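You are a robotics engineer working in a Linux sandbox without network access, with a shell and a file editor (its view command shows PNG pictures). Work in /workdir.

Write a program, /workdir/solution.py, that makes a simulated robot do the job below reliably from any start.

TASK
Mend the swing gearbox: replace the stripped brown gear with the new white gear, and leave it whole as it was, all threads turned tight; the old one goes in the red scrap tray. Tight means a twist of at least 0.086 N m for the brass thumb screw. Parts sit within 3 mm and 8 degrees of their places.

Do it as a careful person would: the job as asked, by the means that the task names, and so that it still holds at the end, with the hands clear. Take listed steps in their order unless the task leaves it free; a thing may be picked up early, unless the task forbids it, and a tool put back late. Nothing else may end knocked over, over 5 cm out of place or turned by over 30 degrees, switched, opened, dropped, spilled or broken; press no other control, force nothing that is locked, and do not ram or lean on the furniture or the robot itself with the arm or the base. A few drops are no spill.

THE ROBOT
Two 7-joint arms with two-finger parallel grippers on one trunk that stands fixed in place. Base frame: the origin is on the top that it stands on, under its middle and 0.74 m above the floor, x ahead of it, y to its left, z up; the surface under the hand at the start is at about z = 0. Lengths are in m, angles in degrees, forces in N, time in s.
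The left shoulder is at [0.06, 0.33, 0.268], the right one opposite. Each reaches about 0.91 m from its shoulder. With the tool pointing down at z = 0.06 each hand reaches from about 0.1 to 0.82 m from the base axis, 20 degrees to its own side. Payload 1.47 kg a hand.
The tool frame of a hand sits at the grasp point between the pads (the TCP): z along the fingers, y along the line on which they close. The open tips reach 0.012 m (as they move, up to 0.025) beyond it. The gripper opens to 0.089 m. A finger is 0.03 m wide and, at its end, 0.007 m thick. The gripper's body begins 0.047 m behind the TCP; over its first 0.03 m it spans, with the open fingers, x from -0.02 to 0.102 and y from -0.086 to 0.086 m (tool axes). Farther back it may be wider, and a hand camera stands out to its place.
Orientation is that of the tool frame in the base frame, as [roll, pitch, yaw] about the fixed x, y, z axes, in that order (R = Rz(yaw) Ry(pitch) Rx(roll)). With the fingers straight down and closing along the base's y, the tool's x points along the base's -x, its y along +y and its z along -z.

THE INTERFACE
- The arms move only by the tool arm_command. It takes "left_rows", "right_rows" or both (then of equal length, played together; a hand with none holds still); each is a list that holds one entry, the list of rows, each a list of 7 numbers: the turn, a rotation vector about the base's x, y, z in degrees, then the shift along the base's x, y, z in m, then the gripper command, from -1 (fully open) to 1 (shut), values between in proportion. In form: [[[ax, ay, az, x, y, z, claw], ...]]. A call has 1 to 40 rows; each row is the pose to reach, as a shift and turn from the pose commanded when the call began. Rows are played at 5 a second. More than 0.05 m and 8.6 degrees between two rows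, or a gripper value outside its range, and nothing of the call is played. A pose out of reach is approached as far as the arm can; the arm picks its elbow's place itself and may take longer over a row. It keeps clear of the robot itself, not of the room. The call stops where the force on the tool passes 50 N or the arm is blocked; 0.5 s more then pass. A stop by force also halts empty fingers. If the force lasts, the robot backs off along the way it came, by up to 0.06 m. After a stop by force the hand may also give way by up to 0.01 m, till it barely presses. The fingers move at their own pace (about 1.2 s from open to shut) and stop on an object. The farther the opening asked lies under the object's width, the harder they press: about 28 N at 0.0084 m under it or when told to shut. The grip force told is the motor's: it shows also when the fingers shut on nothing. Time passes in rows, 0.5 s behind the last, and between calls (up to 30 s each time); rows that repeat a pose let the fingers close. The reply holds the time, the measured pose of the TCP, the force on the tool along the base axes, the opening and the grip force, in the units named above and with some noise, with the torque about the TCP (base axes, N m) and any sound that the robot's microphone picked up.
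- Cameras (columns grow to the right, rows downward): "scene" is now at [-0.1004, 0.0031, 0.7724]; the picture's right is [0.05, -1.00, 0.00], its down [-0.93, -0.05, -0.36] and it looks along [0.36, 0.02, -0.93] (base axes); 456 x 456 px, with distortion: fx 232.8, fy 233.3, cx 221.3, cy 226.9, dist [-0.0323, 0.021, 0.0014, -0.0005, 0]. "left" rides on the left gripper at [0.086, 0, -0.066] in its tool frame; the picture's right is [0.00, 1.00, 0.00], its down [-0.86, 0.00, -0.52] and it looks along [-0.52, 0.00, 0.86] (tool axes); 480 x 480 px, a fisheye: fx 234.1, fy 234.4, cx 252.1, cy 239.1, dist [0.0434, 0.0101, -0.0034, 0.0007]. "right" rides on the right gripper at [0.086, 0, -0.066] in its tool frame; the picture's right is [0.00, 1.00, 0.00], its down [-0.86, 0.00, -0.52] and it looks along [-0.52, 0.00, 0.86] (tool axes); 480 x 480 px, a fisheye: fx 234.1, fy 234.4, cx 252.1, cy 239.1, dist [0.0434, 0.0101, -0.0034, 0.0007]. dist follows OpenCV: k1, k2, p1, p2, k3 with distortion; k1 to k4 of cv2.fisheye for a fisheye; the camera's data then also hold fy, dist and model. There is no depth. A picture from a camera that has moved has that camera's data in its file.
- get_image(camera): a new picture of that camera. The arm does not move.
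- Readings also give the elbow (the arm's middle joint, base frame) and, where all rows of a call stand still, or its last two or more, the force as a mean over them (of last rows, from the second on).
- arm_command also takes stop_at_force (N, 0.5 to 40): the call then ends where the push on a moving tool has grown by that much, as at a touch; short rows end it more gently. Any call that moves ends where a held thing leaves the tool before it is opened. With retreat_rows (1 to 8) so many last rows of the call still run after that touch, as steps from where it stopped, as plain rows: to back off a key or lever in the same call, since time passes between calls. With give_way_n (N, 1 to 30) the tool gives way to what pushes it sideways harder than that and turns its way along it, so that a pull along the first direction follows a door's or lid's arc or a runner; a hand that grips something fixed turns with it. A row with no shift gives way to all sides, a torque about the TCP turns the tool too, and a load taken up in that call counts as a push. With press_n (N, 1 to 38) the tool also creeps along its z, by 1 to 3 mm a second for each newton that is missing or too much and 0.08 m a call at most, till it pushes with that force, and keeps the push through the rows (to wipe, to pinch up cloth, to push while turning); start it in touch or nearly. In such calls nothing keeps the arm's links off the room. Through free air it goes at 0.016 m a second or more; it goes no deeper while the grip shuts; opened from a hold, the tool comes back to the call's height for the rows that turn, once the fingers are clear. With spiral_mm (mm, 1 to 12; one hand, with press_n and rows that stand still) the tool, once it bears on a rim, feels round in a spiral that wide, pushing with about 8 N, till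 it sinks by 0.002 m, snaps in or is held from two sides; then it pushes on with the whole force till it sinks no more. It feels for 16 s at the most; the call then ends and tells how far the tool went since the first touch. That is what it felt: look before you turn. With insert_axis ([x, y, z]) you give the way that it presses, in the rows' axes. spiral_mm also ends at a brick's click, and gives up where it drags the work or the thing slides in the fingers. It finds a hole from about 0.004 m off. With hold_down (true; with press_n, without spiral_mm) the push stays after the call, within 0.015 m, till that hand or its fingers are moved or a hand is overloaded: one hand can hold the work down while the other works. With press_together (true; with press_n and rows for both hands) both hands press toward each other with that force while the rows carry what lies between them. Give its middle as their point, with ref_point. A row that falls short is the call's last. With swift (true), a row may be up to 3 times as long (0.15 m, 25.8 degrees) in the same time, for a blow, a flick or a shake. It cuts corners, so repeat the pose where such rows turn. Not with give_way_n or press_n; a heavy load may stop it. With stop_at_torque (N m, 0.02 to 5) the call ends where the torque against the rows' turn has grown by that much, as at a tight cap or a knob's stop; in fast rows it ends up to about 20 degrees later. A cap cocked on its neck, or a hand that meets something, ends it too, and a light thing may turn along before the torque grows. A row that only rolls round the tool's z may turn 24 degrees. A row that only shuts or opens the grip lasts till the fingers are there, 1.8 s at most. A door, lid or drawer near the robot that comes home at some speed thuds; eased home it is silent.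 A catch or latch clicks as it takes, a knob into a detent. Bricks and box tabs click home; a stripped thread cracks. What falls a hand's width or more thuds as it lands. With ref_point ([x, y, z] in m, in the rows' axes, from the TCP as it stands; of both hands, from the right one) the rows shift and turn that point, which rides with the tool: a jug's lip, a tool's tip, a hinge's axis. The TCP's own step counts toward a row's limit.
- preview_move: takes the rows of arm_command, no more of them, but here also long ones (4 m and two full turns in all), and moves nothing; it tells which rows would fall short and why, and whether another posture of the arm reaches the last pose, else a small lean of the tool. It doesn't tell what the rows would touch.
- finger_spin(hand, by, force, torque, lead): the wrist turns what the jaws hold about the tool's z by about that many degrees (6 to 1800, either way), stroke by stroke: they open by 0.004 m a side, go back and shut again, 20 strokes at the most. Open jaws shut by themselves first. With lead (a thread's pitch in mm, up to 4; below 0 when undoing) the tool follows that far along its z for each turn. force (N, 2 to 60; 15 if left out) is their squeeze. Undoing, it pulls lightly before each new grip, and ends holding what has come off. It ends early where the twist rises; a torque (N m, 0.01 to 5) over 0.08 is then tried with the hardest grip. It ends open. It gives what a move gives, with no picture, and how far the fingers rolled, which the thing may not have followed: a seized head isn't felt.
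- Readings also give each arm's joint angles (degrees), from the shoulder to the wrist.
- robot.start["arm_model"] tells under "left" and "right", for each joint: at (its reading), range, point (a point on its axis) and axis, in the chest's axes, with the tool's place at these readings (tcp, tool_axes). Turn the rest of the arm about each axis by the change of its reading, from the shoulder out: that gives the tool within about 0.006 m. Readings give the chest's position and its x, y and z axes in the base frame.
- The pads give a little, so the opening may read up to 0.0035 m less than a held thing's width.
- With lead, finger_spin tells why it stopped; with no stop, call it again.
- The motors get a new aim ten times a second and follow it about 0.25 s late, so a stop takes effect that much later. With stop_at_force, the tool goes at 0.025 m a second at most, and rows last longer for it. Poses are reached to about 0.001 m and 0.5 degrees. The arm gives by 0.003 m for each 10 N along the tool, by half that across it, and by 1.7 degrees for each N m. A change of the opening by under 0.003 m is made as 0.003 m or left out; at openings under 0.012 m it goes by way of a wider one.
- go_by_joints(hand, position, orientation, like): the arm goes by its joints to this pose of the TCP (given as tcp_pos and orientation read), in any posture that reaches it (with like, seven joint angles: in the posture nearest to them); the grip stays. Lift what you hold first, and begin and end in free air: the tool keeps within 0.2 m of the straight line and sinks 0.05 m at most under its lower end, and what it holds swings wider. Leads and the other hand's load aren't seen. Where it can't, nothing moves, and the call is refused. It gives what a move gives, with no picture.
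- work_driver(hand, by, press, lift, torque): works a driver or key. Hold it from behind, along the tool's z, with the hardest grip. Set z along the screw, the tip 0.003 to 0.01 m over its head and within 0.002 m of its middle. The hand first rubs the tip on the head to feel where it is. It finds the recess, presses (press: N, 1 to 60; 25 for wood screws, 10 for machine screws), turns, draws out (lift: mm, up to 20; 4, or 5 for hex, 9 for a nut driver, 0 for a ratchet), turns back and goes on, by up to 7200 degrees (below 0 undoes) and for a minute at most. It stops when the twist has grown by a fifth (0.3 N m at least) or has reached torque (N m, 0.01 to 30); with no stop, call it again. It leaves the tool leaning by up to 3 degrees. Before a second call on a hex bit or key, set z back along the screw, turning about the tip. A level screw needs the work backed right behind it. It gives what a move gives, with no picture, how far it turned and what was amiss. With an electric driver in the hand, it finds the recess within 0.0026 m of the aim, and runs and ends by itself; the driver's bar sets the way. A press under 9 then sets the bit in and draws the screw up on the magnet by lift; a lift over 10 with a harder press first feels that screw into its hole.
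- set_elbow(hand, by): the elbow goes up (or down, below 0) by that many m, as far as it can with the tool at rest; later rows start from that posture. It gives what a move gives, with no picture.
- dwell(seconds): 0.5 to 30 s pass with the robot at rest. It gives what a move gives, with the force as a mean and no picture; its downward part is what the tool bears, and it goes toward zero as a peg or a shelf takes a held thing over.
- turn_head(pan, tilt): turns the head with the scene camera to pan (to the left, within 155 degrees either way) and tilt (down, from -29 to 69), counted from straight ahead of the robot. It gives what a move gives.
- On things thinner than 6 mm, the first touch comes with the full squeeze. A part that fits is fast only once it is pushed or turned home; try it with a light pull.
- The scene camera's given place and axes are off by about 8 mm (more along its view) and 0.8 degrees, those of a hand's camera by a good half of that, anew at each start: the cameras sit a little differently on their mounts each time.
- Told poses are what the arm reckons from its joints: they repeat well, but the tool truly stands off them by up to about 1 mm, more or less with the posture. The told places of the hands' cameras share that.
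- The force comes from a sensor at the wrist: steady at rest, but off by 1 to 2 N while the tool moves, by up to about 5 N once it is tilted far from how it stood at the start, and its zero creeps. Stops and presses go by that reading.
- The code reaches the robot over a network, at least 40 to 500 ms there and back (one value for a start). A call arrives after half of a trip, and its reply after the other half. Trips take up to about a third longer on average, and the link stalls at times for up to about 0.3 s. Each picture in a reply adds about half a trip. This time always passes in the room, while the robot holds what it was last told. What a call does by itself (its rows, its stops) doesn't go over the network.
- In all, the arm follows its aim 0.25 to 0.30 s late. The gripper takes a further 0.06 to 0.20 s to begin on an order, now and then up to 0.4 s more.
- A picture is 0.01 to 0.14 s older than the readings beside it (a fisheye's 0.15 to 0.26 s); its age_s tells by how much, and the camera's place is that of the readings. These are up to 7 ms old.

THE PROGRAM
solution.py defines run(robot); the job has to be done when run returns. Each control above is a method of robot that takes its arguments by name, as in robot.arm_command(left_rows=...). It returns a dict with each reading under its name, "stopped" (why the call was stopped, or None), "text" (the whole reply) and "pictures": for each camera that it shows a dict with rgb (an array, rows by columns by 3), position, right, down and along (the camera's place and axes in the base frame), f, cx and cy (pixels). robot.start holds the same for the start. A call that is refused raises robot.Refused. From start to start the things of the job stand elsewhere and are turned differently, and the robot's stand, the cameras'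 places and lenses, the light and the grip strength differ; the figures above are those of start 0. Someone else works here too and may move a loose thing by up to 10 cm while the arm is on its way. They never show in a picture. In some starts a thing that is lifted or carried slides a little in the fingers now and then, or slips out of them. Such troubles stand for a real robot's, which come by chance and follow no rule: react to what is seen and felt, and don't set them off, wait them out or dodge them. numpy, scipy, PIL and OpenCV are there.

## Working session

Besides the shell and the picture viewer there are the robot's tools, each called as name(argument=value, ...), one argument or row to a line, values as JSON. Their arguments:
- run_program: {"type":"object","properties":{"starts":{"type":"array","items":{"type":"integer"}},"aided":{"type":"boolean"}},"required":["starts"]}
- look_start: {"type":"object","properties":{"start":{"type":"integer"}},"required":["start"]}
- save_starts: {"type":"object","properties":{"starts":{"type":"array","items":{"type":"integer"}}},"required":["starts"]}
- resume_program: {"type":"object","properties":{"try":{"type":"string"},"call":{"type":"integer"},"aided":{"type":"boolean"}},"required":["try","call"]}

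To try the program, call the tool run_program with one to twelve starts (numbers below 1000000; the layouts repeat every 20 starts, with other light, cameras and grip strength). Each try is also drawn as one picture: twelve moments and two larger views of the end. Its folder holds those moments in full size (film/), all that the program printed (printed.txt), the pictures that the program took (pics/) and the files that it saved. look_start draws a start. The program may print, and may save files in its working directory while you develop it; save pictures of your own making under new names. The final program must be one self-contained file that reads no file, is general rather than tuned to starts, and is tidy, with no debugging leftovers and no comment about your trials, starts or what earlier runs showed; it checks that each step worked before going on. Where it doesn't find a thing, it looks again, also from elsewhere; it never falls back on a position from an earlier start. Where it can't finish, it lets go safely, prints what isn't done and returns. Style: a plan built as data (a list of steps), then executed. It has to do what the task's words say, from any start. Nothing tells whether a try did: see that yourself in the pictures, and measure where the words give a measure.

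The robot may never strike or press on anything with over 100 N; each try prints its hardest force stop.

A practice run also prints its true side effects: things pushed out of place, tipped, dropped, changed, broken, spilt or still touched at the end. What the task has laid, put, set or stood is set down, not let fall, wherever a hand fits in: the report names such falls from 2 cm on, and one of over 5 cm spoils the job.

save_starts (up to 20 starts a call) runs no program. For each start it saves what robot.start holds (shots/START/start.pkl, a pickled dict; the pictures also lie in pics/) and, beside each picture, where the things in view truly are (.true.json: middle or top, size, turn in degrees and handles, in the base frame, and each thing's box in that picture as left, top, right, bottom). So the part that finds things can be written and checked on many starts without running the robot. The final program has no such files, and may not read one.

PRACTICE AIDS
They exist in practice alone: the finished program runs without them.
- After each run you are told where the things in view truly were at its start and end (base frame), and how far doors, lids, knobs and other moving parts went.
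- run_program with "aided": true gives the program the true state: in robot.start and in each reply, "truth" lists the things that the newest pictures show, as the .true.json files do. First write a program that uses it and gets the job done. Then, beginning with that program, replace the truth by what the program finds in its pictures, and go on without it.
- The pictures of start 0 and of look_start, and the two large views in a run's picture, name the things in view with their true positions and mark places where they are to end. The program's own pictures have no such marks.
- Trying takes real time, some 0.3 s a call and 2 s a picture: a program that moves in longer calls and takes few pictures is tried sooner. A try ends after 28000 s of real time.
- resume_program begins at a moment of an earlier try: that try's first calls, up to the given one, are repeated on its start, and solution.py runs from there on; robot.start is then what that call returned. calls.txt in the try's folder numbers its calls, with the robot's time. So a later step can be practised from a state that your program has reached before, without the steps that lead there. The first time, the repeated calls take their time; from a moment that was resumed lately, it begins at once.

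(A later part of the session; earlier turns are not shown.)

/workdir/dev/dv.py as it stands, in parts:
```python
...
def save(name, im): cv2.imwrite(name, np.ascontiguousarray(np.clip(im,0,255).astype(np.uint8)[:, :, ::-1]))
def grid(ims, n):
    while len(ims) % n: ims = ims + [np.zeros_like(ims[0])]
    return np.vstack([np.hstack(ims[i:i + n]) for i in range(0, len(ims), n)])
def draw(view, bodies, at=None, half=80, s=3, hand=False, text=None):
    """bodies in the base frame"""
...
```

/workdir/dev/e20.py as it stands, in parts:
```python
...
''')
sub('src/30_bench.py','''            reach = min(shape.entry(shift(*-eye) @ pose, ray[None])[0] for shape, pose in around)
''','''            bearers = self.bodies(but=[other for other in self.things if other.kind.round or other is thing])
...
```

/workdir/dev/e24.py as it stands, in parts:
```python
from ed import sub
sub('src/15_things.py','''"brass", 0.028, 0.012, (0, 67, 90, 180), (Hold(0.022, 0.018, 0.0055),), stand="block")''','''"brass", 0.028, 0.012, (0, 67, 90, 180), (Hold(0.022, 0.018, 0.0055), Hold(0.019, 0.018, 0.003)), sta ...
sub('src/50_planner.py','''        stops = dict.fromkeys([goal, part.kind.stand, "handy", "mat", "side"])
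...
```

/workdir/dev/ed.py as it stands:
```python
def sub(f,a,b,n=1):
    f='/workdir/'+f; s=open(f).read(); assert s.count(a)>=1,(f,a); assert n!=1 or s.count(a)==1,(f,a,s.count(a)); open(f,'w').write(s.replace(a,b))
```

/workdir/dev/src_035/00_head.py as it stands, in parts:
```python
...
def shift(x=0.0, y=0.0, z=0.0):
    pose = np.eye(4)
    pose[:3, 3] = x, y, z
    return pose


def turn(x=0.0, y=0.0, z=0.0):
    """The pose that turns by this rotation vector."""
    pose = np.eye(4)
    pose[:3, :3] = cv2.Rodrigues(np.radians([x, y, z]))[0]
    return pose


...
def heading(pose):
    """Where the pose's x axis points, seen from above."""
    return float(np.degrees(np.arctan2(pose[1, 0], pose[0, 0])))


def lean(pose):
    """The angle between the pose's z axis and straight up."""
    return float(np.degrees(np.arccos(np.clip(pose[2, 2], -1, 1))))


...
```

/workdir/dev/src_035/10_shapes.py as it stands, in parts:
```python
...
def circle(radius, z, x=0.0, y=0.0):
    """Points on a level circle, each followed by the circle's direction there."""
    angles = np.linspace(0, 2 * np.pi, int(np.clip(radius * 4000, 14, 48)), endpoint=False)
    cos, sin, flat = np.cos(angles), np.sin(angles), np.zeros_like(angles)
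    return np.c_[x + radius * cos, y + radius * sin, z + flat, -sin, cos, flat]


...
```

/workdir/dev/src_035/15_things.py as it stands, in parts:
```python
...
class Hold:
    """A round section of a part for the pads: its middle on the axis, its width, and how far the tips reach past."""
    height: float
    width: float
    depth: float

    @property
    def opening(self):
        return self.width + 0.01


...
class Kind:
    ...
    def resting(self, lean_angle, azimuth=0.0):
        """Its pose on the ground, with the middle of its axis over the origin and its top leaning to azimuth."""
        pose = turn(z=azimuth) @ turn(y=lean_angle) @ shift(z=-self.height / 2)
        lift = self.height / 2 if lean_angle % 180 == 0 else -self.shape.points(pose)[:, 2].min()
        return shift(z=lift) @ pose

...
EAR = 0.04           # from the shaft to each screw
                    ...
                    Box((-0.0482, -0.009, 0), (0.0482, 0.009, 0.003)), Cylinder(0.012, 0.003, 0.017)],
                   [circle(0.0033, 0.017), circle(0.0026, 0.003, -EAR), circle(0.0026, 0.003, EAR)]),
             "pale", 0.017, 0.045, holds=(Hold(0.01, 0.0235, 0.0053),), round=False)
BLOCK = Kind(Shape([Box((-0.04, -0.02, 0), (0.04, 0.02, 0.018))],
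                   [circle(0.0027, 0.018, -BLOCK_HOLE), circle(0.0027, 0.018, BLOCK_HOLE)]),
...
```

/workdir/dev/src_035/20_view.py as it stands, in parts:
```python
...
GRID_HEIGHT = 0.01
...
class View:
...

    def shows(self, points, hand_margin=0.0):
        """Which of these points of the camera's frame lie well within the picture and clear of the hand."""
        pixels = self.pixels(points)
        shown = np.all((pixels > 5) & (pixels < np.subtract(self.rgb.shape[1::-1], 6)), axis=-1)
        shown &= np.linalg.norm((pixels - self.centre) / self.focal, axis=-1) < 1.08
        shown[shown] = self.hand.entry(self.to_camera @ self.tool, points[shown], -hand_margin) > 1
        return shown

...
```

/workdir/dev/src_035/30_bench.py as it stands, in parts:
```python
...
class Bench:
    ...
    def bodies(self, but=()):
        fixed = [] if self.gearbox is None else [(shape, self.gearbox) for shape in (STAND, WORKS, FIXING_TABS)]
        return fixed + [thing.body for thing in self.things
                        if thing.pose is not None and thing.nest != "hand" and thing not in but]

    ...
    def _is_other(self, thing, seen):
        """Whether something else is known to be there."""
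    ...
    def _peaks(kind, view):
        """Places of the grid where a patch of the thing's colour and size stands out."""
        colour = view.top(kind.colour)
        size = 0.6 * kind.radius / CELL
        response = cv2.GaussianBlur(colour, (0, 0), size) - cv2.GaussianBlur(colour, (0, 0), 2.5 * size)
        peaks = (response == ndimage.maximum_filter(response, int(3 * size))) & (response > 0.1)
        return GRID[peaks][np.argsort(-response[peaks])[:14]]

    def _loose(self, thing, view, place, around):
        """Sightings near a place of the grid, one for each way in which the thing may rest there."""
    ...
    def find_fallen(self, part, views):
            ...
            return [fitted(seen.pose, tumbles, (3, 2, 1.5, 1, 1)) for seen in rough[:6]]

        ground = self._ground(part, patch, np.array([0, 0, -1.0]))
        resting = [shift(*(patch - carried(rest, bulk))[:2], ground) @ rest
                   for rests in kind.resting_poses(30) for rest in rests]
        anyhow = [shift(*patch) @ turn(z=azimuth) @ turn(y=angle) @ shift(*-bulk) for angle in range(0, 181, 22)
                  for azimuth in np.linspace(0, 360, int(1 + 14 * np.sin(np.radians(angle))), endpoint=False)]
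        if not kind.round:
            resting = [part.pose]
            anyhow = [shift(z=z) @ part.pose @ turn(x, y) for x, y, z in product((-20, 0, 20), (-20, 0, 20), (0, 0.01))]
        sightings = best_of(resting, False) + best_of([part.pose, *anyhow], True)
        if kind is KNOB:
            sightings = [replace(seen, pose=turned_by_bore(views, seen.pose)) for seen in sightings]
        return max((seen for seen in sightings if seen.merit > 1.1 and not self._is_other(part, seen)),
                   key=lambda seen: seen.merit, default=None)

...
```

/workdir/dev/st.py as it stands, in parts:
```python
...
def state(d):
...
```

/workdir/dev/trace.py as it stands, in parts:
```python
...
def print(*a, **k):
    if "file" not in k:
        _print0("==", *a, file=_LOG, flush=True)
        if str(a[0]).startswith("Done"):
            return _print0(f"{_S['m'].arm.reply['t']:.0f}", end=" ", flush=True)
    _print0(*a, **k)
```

```bash
cd /workdir; ls dev; cat dev/build.sh dev/trace.py dev/drops.py dev/st.py dev/dv.py dev/ed.py; ls runs | tail -30
```

```text
a1.py
build.sh
cal.pkl
cal2.pkl
clean_026.py
clean_027.py
clean_032.py
clean_034.py
drops.py
dv.py
e1.py
e2.py
e20.py
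e21.py
e22.py
e23.py
e24.py
e25.py
e3.py
e4.py
e5.py
e6.py
e7.py
ed.py
joints.py
k1.py
k2.out
k2.py
lib.py
m63.png
m70.png
m70b.png
m70c.png
m71.png
m89.png
m89b.png
m92.png
merits.py
mk.sh
moved.py
moves.py
proto_solution.py
r1.py
r2.py
reachmap.py
rough.py
side.py
src_018
src_020
src_027
src_032
src_035
src_before_fix
st.py
sum.py
t1.py
t10.py
t11.py
t12.py
t13.py
t14.py
t15.py
t2.py
t3.py
t4.py
t5.py
t6.py
t7.py
t8.py
t9.py
t_unwind.py
trace.py
u1.py
u10.py
u11.py
u12.py
u13.py
u14.py
u15.py
u16.py
u17.py
u18.py
u19.py
u19a.txt
u19b.txt
u19c.txt
u19d.txt
u2.py
u20.py
u3.py
u4.py
u5.py
u6.py
u7.py
u8.py
u9.py
view.py
x.png
x50.png
x_026_start14.png
x_026_start17.png
x_030_start51.png
#!/bin/bash
# usage: build.sh [extra dev files...]
cd /workdir; cat src/*.py "$@" > solution.py; python3 -c "import ast;ast.parse(open('/workdir/solution.py').read())"; wc -l solution.py


# ======================================================================== development trace (not part of the final file)
import pickle as _pickle, time as _time
_S = {"n": 0, "m": None, "truth": []}
_NAMES = {'knob': 'black swing knob', 'cover': 'cream gearbox cover', 'brown gear': 'stripped brown gear', 'white gear': 'white gear',
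          'screw block': 'screw block', 'scrap tray': 'red scrap tray', 'near screw': 'brass thumb screw', 'far screw': 'brass thumb screw'}
_LOG = open("trace.txt", "w")
def _log(*a):
    print(*a, file=_LOG, flush=True)
def _r(v, k=1000, d=1):
    return np.round(np.asarray(v, float) * k, d).tolist()
def _true(thing, pose):
    ts = [t for t in _S["truth"] if t.get("name") == _NAMES[thing.name] and "centre" in t]
    if not ts: return ""
    mid = thing.kind.middle(pose) if thing.kind is not COVER else carried(pose, [0, -0.0133, 0.0085])
    t = min(ts, key=lambda t: np.linalg.norm(np.array(t["centre"]) - mid))
    return f"ERR {_r(mid - t['centre'])} true yaw {t['yaw']} tilt {t['tilt']}"
_call0 = Arm._call
def _call(self, name, **arguments):
    _call0(self, name, **arguments)
    r = self.reply; _S["n"] += 1
    rows = arguments.get("right_rows", [[]])[0]
    opts = {k: v for k, v in arguments.items() if k not in ("right_rows", "left_rows")}
    tail = r["text"].split("head pan")[1].split("\n", 1)[1:] if "head pan" in r["text"] else ""
    _log(f"   [{_S['n']}] t{r['t']} {name} n{len(rows)} {opts if opts else ''} p{_r(r['right_tcp_pos'])} o{r['right_orientation']} F{r['right_wrist_force']} Tz{r['right_wrist_torque'][2]} w{r['right_grip_width']}", " ".join(tail).replace("\n", "; ")[:200])
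Arm._call = _call
def _look(self):
    r = self.robot.get_image(camera="right"); _S["n"] += 1
    _S["truth"] = r.get("truth", [])
    m = _S["m"]
    _pickle.dump({**self.reply, **r, "mount": self.mount, "error": self.camera_error, "gearbox": m.bench.gearbox,
                  "things": [(t.name, t.pose, t.nest) for t in m.bench.things], "held": m.grip and (m.grip.part.name, m.grip.held, m.grip.seems)}, open(f"v{_S['n']:04d}.pkl", "wb"))
    _log(f"   [{_S['n']}] look")
    return View(r["pictures"]["right"], self.width, self.mount, self.camera_error)
Arm.look = _look
_follow0 = Arm.can_follow
def _can_follow(self, corners):
    ok = _follow0(self, corners); _S["n"] += 1
    if not ok: _log(f"   [{_S['n']}] preview FAILS", [_r(c, 1, 3) for c in corners])
    return ok
Arm.can_follow = _can_follow
_find0 = Bench.find
def _find(self, thing, view):
    seen = _find0(self, thing, view)
    _log("  find", thing.name, None if seen is None else f"{seen.nest} merit {seen.merit:.2f} at {_r(seen.pose[:3, 3])} lean {lean(seen.pose):.0f} heading {heading(seen.pose):.1f} {_true(thing, seen.pose)}")
    return seen
Bench.find = _find
def _wrap(cls, name, after):
    old = getattr(cls, name)
    def new(self, *a, **k):
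        t = _time.process_time()
        out = old(self, *a, **k)
        _log(f"  {name} ({_time.process_time() - t:.1f}s)", after(self, out, *a))
        return out
    setattr(cls, name, new)
_wrap(Bench, "find_gearbox", lambda s, o, v: o and (_r(s.gearbox[:2, 3]), round(heading(s.gearbox))))
_wrap(Bench, "measure_gearbox", lambda s, o, v: (len(v), round(o[1], 2), _r(s.gearbox[:2, 3]), round(heading(s.gearbox), 2), _r(o[0][:3, 3]), _true(s.knob, s.knob.pose)))
_wrap(Bench, "find_fallen", lambda s, o, t, v: (t.name, len(v), o and f"merit {o.merit:.2f} at {_r(t.kind.middle(o.pose))} lean {lean(o.pose):.0f} az {heading(o.pose @ turn(y=-90)):.0f} {_true(t, o.pose)}"))
_wrap(Bench, "follow", lambda s, o, t, v, l: (t.name, o, _r(t.pose[:2, 3]), round(heading(t.pose), 1), _true(t, t.pose)))
_wrap(Grip, "memorise", lambda s, o, v: (s.part.name, _r(s.held[:3, 3]), "seems", _r(s.seems[:2, 3]), round(heading(v.tool @ s.held), 1), _true(s.part, v.tool @ s.held)))
_wrap(Grip, "update", lambda s, o, v: (s.part.name, _r(s.held[:3, 3]), "lean", round(lean(v.tool @ s.held), 1), round(heading(v.tool @ s.held), 1), _true(s.part, v.tool @ s.held)))
_wrap(Planner, "choose_grip", lambda s, o, p, g: (p.name, _r(o[0].stance[:3]), _r(o[0].stance[3:], 1), o[0].hold.width, o[1]))
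_wrap(Planner, "choose_place", lambda s, o, g, goal: (goal, o and (_r(o.stance[:3]), _r(o.stance[3:], 1))))
_wrap(Planner, "stroke", lambda s, o, *a: o)
_wrap(Mender, "sink", lambda s, o, p: (o, _r(s.arm.aim[:3] - p.stance[:3])))
_init0 = Mender.__init__
def _init(self, robot):
    _init0(self, robot); _S["m"] = self
Mender.__init__ = _init
_print0 = print
def print(*a, **k):
    if "file" not in k:
        _print0("==", *a, file=_LOG, flush=True)
        if str(a[0]).startswith("Done"):
            return _print0(f"{_S['m'].arm.reply['t']:.0f}", end=" ", flush=True)
    _print0(*a, **k)

# ======================================================================== development: lets things fall on purpose
_D = {"rng": None, "left": None, "carry": None, "step": 0}
_DROP_SHARE = {"screw": 0.4, "knob": 0.25, "gear": 0.3, "cover": 0.1}
_go0 = Arm.go
def _go(self, stance, step=0.03, **options):
    m = _S["m"]
    if _D["rng"] is None:
        _D["rng"] = np.random.default_rng(int(abs(self.robot.start["pictures"]["right"]["f"]) * 1000) + int(_time.time()) % 100000)
    if m.grip is not None and not options and stance[2] > 0.06:
        if _D["carry"] is not m.grip:
            _D["carry"] = m.grip
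            fresh = _D.get("last") != _D["step"]
            _D["left"] = _D["rng"].uniform(0.04, 0.26) if fresh and _D["rng"].random() < _DROP_SHARE.get(m.grip.part.name.split()[-1], 0) else np.inf
        length = np.linalg.norm((stance - self.aim)[:3])
        if length > _D["left"]:
            _go0(self, self.aim + (stance - self.aim) * _D["left"] / length, step)
            part = m.grip.part; at = self.pose @ m.grip.held
            self.set_fingers(m.grip.hold.width + 0.012); self.set_fingers(0)
            r = self.robot.get_image(camera="right"); _S["n"] += 1; _S["truth"] = r.get("truth", [])
            ts = [t for t in _S["truth"] if t.get("name") == _NAMES[part.name] and "centre" in t]
            _log("== DROP", part.name, "from", _r(at[:3, 3], d=0), "rel", _r(at[:3, 3] - m.bench.gearbox[:3, 3], d=0), "->", [(_r(t["centre"], d=0), t["tilt"]) for t in ts])
            _D["left"], _D["last"] = np.inf, _D["step"]
            return True
        _D["left"] -= length
    return _go0(self, stance, step, **options)
Arm.go = _go
_carry0 = Mender.carry_out
def _carry(self, *a):
    _D["step"] += 1
    return _carry0(self, *a)
Mender.carry_out = _carry
"""rebuilds what the program knew from a try's pictures"""
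from dv import *
import json
from PIL import Image
mount=pickle.load(open(sorted(glob.glob('/workdir/runs/033_start70/v*.pkl'))[-1],'rb'))['mount']
def loader(d):
    def pic(n,w,err):
        p=json.load(open(f'/workdir/runs/{d}/pics/{n}_right.json')); p['rgb']=np.array(Image.open(f'/workdir/runs/{d}/pics/{n}_right.png').convert('RGB')); return View(p,w,mount,err)
    return pic
def state(d):
    pic=loader(d); ns=[f[-14:-11] for f in sorted(glob.glob(f'/workdir/runs/{d}/pics/*_right.json'))][1:10]
    b=Bench(); views=[pic(n,0.0889,np.eye(4)) for n in ns]
    b.find_gearbox(views[:3]); b.find_gearbox(views[3:]); err,sup=b.measure_gearbox(views[3:])
    views=[pic(n,0.0889,err) for n in ns]
    b.map_out(views[:3])
    for t in (b.block,b.tray,b.new_gear):
        b.note(t,max((s for s in (b.find(t,v) for v in views) if s),key=lambda s:s.merit))
    b.map_out(views)
    for s,h in zip(b.screws,b.holes()): s.pose,s.nest,s.firm=h,'block',False
    return b,err,lambda n,w=0.05:pic(n,w,err)
"""dev helpers: loads src/*.py"""
import glob, pickle, sys, os
_src=''.join(open(f).read() for f in sorted(glob.glob('/workdir/src/*.py')))
exec(compile(_src,'built','exec'))
def rec(s,tag,k=0):
    d=f'/workdir/runs/011_start{s}' if s!=0 else '/workdir/runs/010_start0'
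    fs=sorted(glob.glob(f'{d}/[0-9][0-9][0-9]_{tag}.pkl'))
    if len(fs)<=k: return None
    return pickle.load(open(fs[k],'rb'))
def tpose(r):
    p=shift(*r['right_tcp_pos']); p[:3,:3]=Rotation.from_euler('xyz',r['right_orientation'],degrees=True).as_matrix(); return p
def T(r,n,near=None):
    ts=[t for t in r['truth'] if t['name']==n and 'centre' in t]
    if near is not None: ts.sort(key=lambda t:np.linalg.norm(np.array(t['centre'])-near))
    return ts[0] if ts else None
def save(name, im): cv2.imwrite(name, np.ascontiguousarray(np.clip(im,0,255).astype(np.uint8)[:, :, ::-1]))
def grid(ims, n):
    while len(ims) % n: ims = ims + [np.zeros_like(ims[0])]
    return np.vstack([np.hstack(ims[i:i + n]) for i in range(0, len(ims), n)])
def draw(view, bodies, at=None, half=80, s=3, hand=False, text=None):
    """bodies in the base frame"""
    sc=[(sh,inverse(view.camera)@p) for sh,p in bodies]
    u,v=view.project(at) if at is not None else (half,half)
    M=np.array([[s,0,s*(half-u)],[0,s,s*(half-v)]],float)
    im=cv2.warpAffine(np.clip(view.rgb,0,255).astype(np.uint8),M,(2*half*s,2*half*s),flags=cv2.INTER_CUBIC)
    pts=[view.pixels(carried(p,o[:,:3])) for (sh,p),o in zip(sc,view.contour(sc))]
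    if hand: pts.append(view.project(view.hand.points(view.tool)))
    for P in pts:
        for q in P@M[:,:2].T+M[:,2]:
            if np.all(np.abs(q)<5000): cv2.circle(im,(int(round(q[0]*16)),int(round(q[1]*16))),14,(255,0,255),-1,cv2.LINE_AA,4)
    if text: cv2.putText(im,text,(3,14),0,0.45,(255,255,0),1,cv2.LINE_AA)
    return im
STARTS=(0,2,3,5,6,8,10,18,19)
MOUNT=shift(0.0865,0,-0.0664); MOUNT[:3,:3]=np.array([[0,-0.8551,-0.5185],[1,0,0],[0,-0.5185,0.8551]]); MOUNT[:3,:3]=Rotation.from_matrix(MOUNT[:3,:3]).as_matrix()
def mkview(r,err=np.eye(4)): return View(r['pictures']['right'],r['right_grip_width'],MOUNT,err)
def errpose(v): return shift(*v[:3])@turn(*v[3:6])
def assembled(g): return [(COVER,g@shift(z=0.072)),(KNOB,g@shift(z=0.095)),(SCREW,g@shift(-0.04,0,0.067)),(SCREW,g@shift(0.04,0,0.067))]
NAMES={'knob':'black swing knob','cover':'cream gearbox cover','brown gear':'stripped brown gear','white gear':'white gear','screw block':'screw block','scrap tray':'red scrap tray'}
def true_pose(kind,t):
    p=shift(*t['centre'])@shift(z=-kind.height/2)
    if kind is COVER: return p@turn(z=t['yaw']+90)@shift(y=0.0133)
    return p if kind.round else p@turn(z=t['yaw'])
def vload(run,n):
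    r=pickle.load(open(f'/workdir/runs/{run}/v{n:04d}.pkl','rb'))
    return r,View(r['pictures']['right'],r['right_grip_width'],r['mount'],r['error'])
def vlist(run): return [int(os.path.basename(f)[1:5]) for f in sorted(glob.glob(f'/workdir/runs/{run}/v[0-9]*.pkl'))]
def vbench(r):
    b=Bench(); b.gearbox=r['gearbox']
    for t,(n,p,nest) in zip(b.things,r['things']): t.pose,t.nest=p,nest
    return b
def vstate(run,n):
    """bench (with clutter), planner and view as at call n"""
    ns=vlist(run); r,v=vload(run,n); b=vbench(r)
    first=[k for k in ns if not np.allclose(vload(run,k)[0]['error'],np.eye(4))][0]
    r0=vload(run,first)[0]; b0=vbench(r0); views=[vload(run,k)[1] for k in ns if k<first]
    for w in views: w.correct(r0['error'])
    b0.map_out(views); b.clutter=b0.clutter
    class A:
        aim=np.r_[r['right_tcp_pos'],0,0]
        def can_follow(self,c): return True
    A.aim[3]=heading(tpose(r)@turn(z=90))-90; A.aim=within_reach(A.aim)
    return b,Planner(b,A()),v,r
def named(b,n): return [t for t in b.things if t.name==n][0]
def sub(f,a,b,n=1):
    f='/workdir/'+f; s=open(f).read(); assert s.count(a)>=1,(f,a); assert n!=1 or s.count(a)==1,(f,a,s.count(a)); open(f,'w').write(s.replace(a,b))
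032_start65
032_start66
032_start67
032_start68
032_start69
032_start70
032_start71
032_start72
032_start73
033_start70
034_start74
034_start75
034_start76
034_start77
034_start78
034_start79
034_start80
034_start81
034_start82
034_start83
034_start84
034_start85
035_start86
035_start87
035_start88
035_start89
035_start90
035_start91
035_start92
035_start93
```

```bash
cd /workdir; cat dev/u20.py; sed -n 1,400p runs/035_start92/calls.txt | sed -n 180,192p | cut -c1-200; echo; sed -n 193,203p runs/035_start89/calls.txt | cut -c1-200; ls runs/035_start89/pics/*_right.png | wc -l; cat runs/035_start89/printed.txt | head -20; cat runs/035_start92/printed.txt | head -20
```

```text
from st import *
b,err,pic=state('035_start89')
b.knob.pose,b.knob.nest=shift(0.218,-0.04),'loose'
c=b.cover; c.pose,c.nest,c.doubted=shift(0.16,0.06,0.12),'loose',True
for n in ('233','239','245','249'):
    v=pic(n); around=b.bodies(but=[c])
    ls=[s for pl in b._peaks(c.kind,v) for s in b._loose(c,v,pl,around)]
    print(n,[(round(s.merit,2),np.round(s.pose[:3,3],3).tolist(),round(lean(s.pose)),bool(b._is_other(c,s))) for s in ls])
im=np.dstack([np.clip(b.clutter*3000,0,255),b._footprints()*255,np.zeros_like(b.clutter)])[::-1,::-1]
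im=np.ascontiguousarray(cv2.resize(im.astype(np.uint8),None,fx=1.5,fy=1.5))
b2,err2,pic2=state('035_start92')
v=pic2('235',0.034); crop=cv2.resize(v.rgb[160:290,170:340],None,fx=540/130,fy=540/130,interpolation=cv2.INTER_CUBIC)
save('/workdir/dev/m89b.png',np.hstack([im,crop[:540]]))
180 354.8 s arm_command
181 356.4 s arm_command
182 357.8 s arm_command
183 357.9 s preview_move
184 358.8 s arm_command
185 360.0 s arm_command
186 360.8 s arm_command
187 360.9 s get_image
188 362.3 s preview_move
189 363.1 s arm_command
190 364.6 s arm_command
191 364.7 s get_image
192 364.8 s preview_move

193 365.8 s arm_command
194 367.4 s arm_command
195 368.8 s arm_command
196 368.9 s preview_move
197 369.7 s arm_command
198 370.9 s arm_command
199 371.7 s arm_command
200 371.8 s get_image
201 373.1 s preview_move
202 374.0 s arm_command
203 377.0 s arm_command
43
Done: find the gearbox, the screw block, the tray and the white gear.
Done: pull the knob off.
Done: take the near screw out.
Done: take the far screw out.
Mishap: the cover slipped out of the fingers.
Stopped: the cover is nowhere to be seen.
Not done: lift the cover off; put the brown gear in the scrap tray; fit the white gear; put the cover on; put the far screw in; start the far screw's thread; put the near screw in; start the near screw's thread; tighten the near screw; tighten the far screw; put the knob on; press the knob home; check the work.
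Done: find the gearbox, the screw block, the tray and the white gear.
Done: pull the knob off.
Done: take the near screw out.
Done: take the far screw out.
Mishap: the cover slipped out of the fingers.
Mishap: the fingers didn't close on the cover.
Mishap: the fingers didn't close on the cover.
Mishap: the fingers didn't close on the cover.
Mishap: the fingers didn't close on the cover.
Mishap: the fingers didn't close on the cover.
Mishap: the fingers didn't close on the cover.
Mishap: the fingers didn't close on the cover.
Stopped: it went wrong 8 times.
Not done: lift the cover off; put the brown gear in the scrap tray; fit the white gear; put the cover on; put the far screw in; start the far screw's thread; put the near screw in; start the near screw's thread; tighten the near screw; tighten the far screw; put the knob on; press the knob home; check the work.
```

```bash
cd /workdir/dev; cat > e26.py <<'EOF'
from ed import sub
f='src/15_things.py'
sub(f,'''    """A round section of a part for the pads: its middle on the axis, its width, and how far the tips reach past."""
    height: float
    width: float
    depth: float

''','''    """A section of a part for the pads: the height of its middle, its width, and how far the tips reach past.

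    It is round and lies on the part's axis, unless it is a plate's two edges, some way along the part's y.
    """
    height: float
    width: float
    depth: float
    along: float = 0.0

    @property
    def middle(self):
        return [0, self.along, self.height]

''')
sub(f,'''        pose = turn(z=azimuth) @ turn(y=lean_angle) @ shift(z=-self.height / 2)
''','''        pose = turn(z=azimuth) @ turn(y=lean_angle) @ turn(z=90) @ shift(z=-self.height / 2)
''')
sub(f,'''                   [circle(0.0033, 0.017), circle(0.0026, 0.003, -EAR), circle(0.0026, 0.003, EAR)]),
             "pale", 0.017, 0.045, holds=(Hold(0.01, 0.0235, 0.0053),), round=False)
''','''                   [circle(0.0033, 0.017), circle(0.0077, 0),
                    *(circle(0.0026, z, x) for z, x in product((0, 0.003), (-EAR, EAR)))]),
             "pale", 0.017, 0.045, (0, 160, 180),
             (Hold(0.01, 0.0235, 0.0053), Hold(0.0015, 0.056, 0.004, -0.033), Hold(0.0015, 0.056, 0.004, -0.022)),
             round=False, rights_itself=75)
''')
f='src/30_bench.py'
sub(f,'''            resting = [part.pose]
            anyhow = [shift(z=z) @ part.pose @ turn(x, y) for x, y, z in product((-20, 0, 20), (-20, 0, 20), (0, 0.01))]
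''','''            resting = [part.pose, *(seen.pose for view in views
                                    for seen in self._loose(part, view, view.on_grid(patch), around))]
            anyhow = [shift(z=z) @ part.pose @ turn(y=over) @ turn(x, y)
                      for over, x, y, z in product((0, 180), (-20, 0, 20), (-20, 0, 20), (0, 0.012))]
''')
f='src/20_view.py'
sub(f,'''    def shows(self, points, hand_margin=0.0):
''','''    def on_grid(self, point):
        """The place of the bench's grid at which a point shows."""
        eye = self.camera[:3, 3]
        return (eye + (point - eye) * (eye[2] - GRID_HEIGHT) / (eye[2] - point[2]))[:2]

    def shows(self, points, hand_margin=0.0):
''')
EOF
python3 e26.py; cat > u21.py <<'EOF'
from st import *
import time
ims=[]
for d,knob,ns,last in (('035_start89',(0.218,-0.04),('200','233','239','245','249'),(0.16,0.06,0.12)),('035_start92',(0.215,0.092),('187','191','220','224','228','231','235'),(0.16,0.06,0.12))):
    b,err,pic=state(d)
    b.knob.pose,b.knob.nest=shift(*knob),'loose'
    c=b.cover; c.pose,c.nest,c.doubted=shift(*last),'loose',True
    for n in ns:
        v=pic(n); around=b.bodies(but=[c]); t=time.time()
        ls=[s for pl in b._peaks(c.kind,v) for s in b._loose(c,v,pl,around)]
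        ls.sort(key=lambda s:-s.merit)
        print(d,n,f'{time.time()-t:.1f}s',np.round(v.camera[:3,3],2),[(round(s.merit,2),np.round(c.kind.middle(s.pose),3).tolist(),round(lean(s.pose)),round(heading(s.pose)),bool(b._is_other(c,s))) for s in ls[:5]])
        if ls: ims.append(draw(v,[(c.kind.shape,ls[0].pose)],c.kind.middle(ls[0].pose),half=75,s=2,text=f'{n} {ls[0].merit:.2f} {lean(ls[0].pose):.0f}'))
save('/workdir/dev/x.png',grid(ims,4))
EOF
python3 u21.py
```

```text
Traceback (most recent call last):
  File "/workdir/dev/u21.py", line 9, in <module>
    v=pic(n); around=b.bodies(but=[c]); t=time.time()
  File "/workdir/dev/st.py", line 20, in <lambda>
    return b,err,lambda n,w=0.05:pic(n,w,err)
                                 ~~~^^^^^^^^^
  File "/workdir/dev/st.py", line 8, in pic
    p=json.load(open(f'/workdir/runs/{d}/pics/{n}_right.json')); p['rgb']=np.array(Image.open(f'/workdir/runs/{d}/pics/{n}_right.png').convert('RGB')); return View(p,w,mount,err)
                ~~~~^^^^^^^^^^^^^^^^^^^^^^^^^^^^^^^^^^^^^^^^^^
FileNotFoundError: [Errno 2] No such file or directory: '/workdir/runs/035_start89/pics/200_right.json'
```

```bash
cd /workdir; ls runs/035_start89/pics/ | grep right.png | tr '\n' ' '; echo; ls runs/035_start92/pics/ | grep right.png | tr '\n' ' '; echo; grep get_image runs/035_start89/calls.txt | tail -22 | tr '\n' ';'; echo;  grep get_image runs/035_start92/calls.txt | tail -45 | tr '\n' ';'
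```

```text
000_right.png 005_right.png 007_right.png 010_right.png 014_right.png 016_right.png 018_right.png 021_right.png 023_right.png 025_right.png 030_right.png 041_right.png 049_right.png 057_right.png 062_right.png 107_right.png 112_right.png 119_right.png 124_right.png 136_right.png 140_right.png 181_right.png 186_right.png 193_right.png 197_right.png 209_right.png 213_right.png 223_right.png 233_right.png 239_right.png 245_right.png 249_right.png 254_right.png 259_right.png 262_right.png 266_right.png 271_right.png 276_right.png 279_right.png 282_right.png 285_right.png 291_right.png 294_right.png 
000_right.png 005_right.png 007_right.png 010_right.png 014_right.png 016_right.png 018_right.png 021_right.png 023_right.png 025_right.png 030_right.png 037_right.png 045_right.png 053_right.png 058_right.png 099_right.png 104_right.png 111_right.png 116_right.png 128_right.png 132_right.png 173_right.png 178_right.png 185_right.png 189_right.png 197_right.png 201_right.png 210_right.png 220_right.png 224_right.png 228_right.png 231_right.png 235_right.png 250_right.png 254_right.png 257_right.png 261_right.png 265_right.png 280_right.png 284_right.png 287_right.png 290_right.png 295_right.png 309_right.png 314_right.png 317_right.png 320_right.png 324_right.png 335_right.png 339_right.png 342_right.png 345_right.png 349_right.png 364_right.png 368_right.png 371_right.png 375_right.png 379_right.png 392_right.png 397_right.png 400_right.png 403_right.png 407_right.png 
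151 309.7 s get_image;156 317.6 s get_image;162 325.8 s get_image;166 329.5 s get_image;177 341.5 s get_image;181 347.3 s get_image;190 360.4 s get_image;200 371.8 s get_image;205 377.9 s get_image;211 387.8 s get_image;215 392.9 s get_image;219 397.6 s get_image;224 404.7 s get_image;227 408.3 s get_image;231 412.8 s get_image;235 418.8 s get_image;240 426.1 s get_image;243 429.6 s get_image;246 434.0 s get_image;249 436.7 s get_image;254 442.3 s get_image;257 445.0 s get_image;
93 198.0 s get_image;104 210.0 s get_image;108 214.8 s get_image;143 302.6 s get_image;148 310.9 s get_image;154 319.0 s get_image;158 322.8 s get_image;165 331.5 s get_image;169 336.8 s get_image;177 349.2 s get_image;187 360.9 s get_image;191 364.7 s get_image;194 367.9 s get_image;197 372.5 s get_image;201 379.0 s get_image;215 398.8 s get_image;219 404.2 s get_image;222 407.5 s get_image;225 412.0 s get_image;229 418.5 s get_image;243 439.1 s get_image;247 444.8 s get_image;250 448.0 s get_image;253 452.6 s get_image;257 459.0 s get_image;271 479.1 s get_image;275 484.8 s get_image;278 488.2 s get_image;281 492.7 s get_image;285 499.1 s get_image;295 515.7 s get_image;299 521.3 s get_image;302 524.6 s get_image;305 529.1 s get_image;309 535.6 s get_image;323 555.9 s get_image;327 561.5 s get_image;330 564.9 s get_image;333 569.4 s get_image;337 575.8 s get_image;350 594.9 s get_image;354 600.3 s get_image;357 603.6 s get_image;360 608.0 s get_image;364 614.3 s get_image;
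```

```bash
cd /workdir/dev; sed -i "s/('200','233','239','245','249')/('223','233','239','245','249','254')/; s/('187','191','220','224','228','231','235')/('210','220','224','228','231','235')/" u21.py; python3 u21.py
```

```text
035_start89 223 3.2s [ 0.32 -0.03  0.17] []
035_start89 233 2.9s [0.16 0.1  0.24] [(1.64, [0.068, 0.041, 0.008], 180, -34, False), (1.24, [0.067, 0.039, 0.012], 160, -33, False), (0.95, [0.069, 0.042, 0.012], 160, -38, False), (0.91, [0.066, 0.038, 0.008], 0, 146, False), (0.9, [0.068, 0.041, 0.008], 180, -42, False)]
035_start89 239 4.7s [0.12 0.06 0.24] [(1.62, [0.068, 0.043, 0.008], 180, -34, False), (1.18, [0.067, 0.042, 0.012], 160, -34, False), (0.91, [0.068, 0.044, 0.012], 160, -40, False), (0.89, [0.566, -0.027, 0.008], 0, 91, True), (0.85, [0.096, 0.287, 0.012], 160, 47, True)]
035_start89 245 1.9s [0.2  0.06 0.24] [(1.66, [0.068, 0.04, 0.008], 180, -34, False), (1.54, [0.068, 0.04, 0.008], 180, -34, False), (1.15, [0.07, 0.041, 0.012], 160, -29, False), (1.0, [0.083, 0.062, 0.008], 180, 145, False), (0.92, [0.064, 0.04, 0.008], 0, 146, False)]
035_start89 249 3.7s [0.2  0.12 0.29] [(1.63, [0.068, 0.042, 0.008], 180, -35, False), (1.56, [0.068, 0.042, 0.008], 180, -35, False), (1.21, [0.068, 0.041, 0.012], 160, -33, False), (1.03, [0.083, 0.063, 0.008], 180, 145, False), (1.0, [0.068, 0.04, 0.012], 160, -46, False)]
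035_start89 254 3.1s [ 0.2  -0.02  0.2 ] []
035_start92 210 4.4s [0.32 0.06 0.17] []
035_start92 220 3.4s [0.1  0.15 0.24] [(1.55, [0.118, 0.077, 0.012], 160, 156, False), (1.45, [0.118, 0.077, 0.012], 160, 156, False), (1.04, [0.12, 0.077, 0.008], 180, 148, False), (1.02, [0.123, 0.072, 0.008], 0, -32, False), (0.93, [0.086, -0.278, 0.008], 180, 129, True)]
035_start92 224 1.3s [0.12 0.16 0.14] [(1.66, [0.118, 0.076, 0.012], 160, 156, False), (1.01, [0.116, 0.076, 0.012], 160, 160, False), (0.99, [0.115, 0.069, 0.008], 180, 156, False)]
035_start92 228 1.7s [0.21 0.07 0.15] [(1.42, [0.118, 0.076, 0.012], 160, 156, False), (1.38, [0.118, 0.076, 0.012], 160, 156, False)]
035_start92 231 1.8s [0.06 0.13 0.14] [(1.42, [0.118, 0.076, 0.012], 160, 156, False)]
035_start92 235 1.1s [0.15 0.14 0.16] [(1.7, [0.118, 0.076, 0.012], 160, 156, False), (1.59, [0.118, 0.076, 0.012], 160, 156, False)]
```

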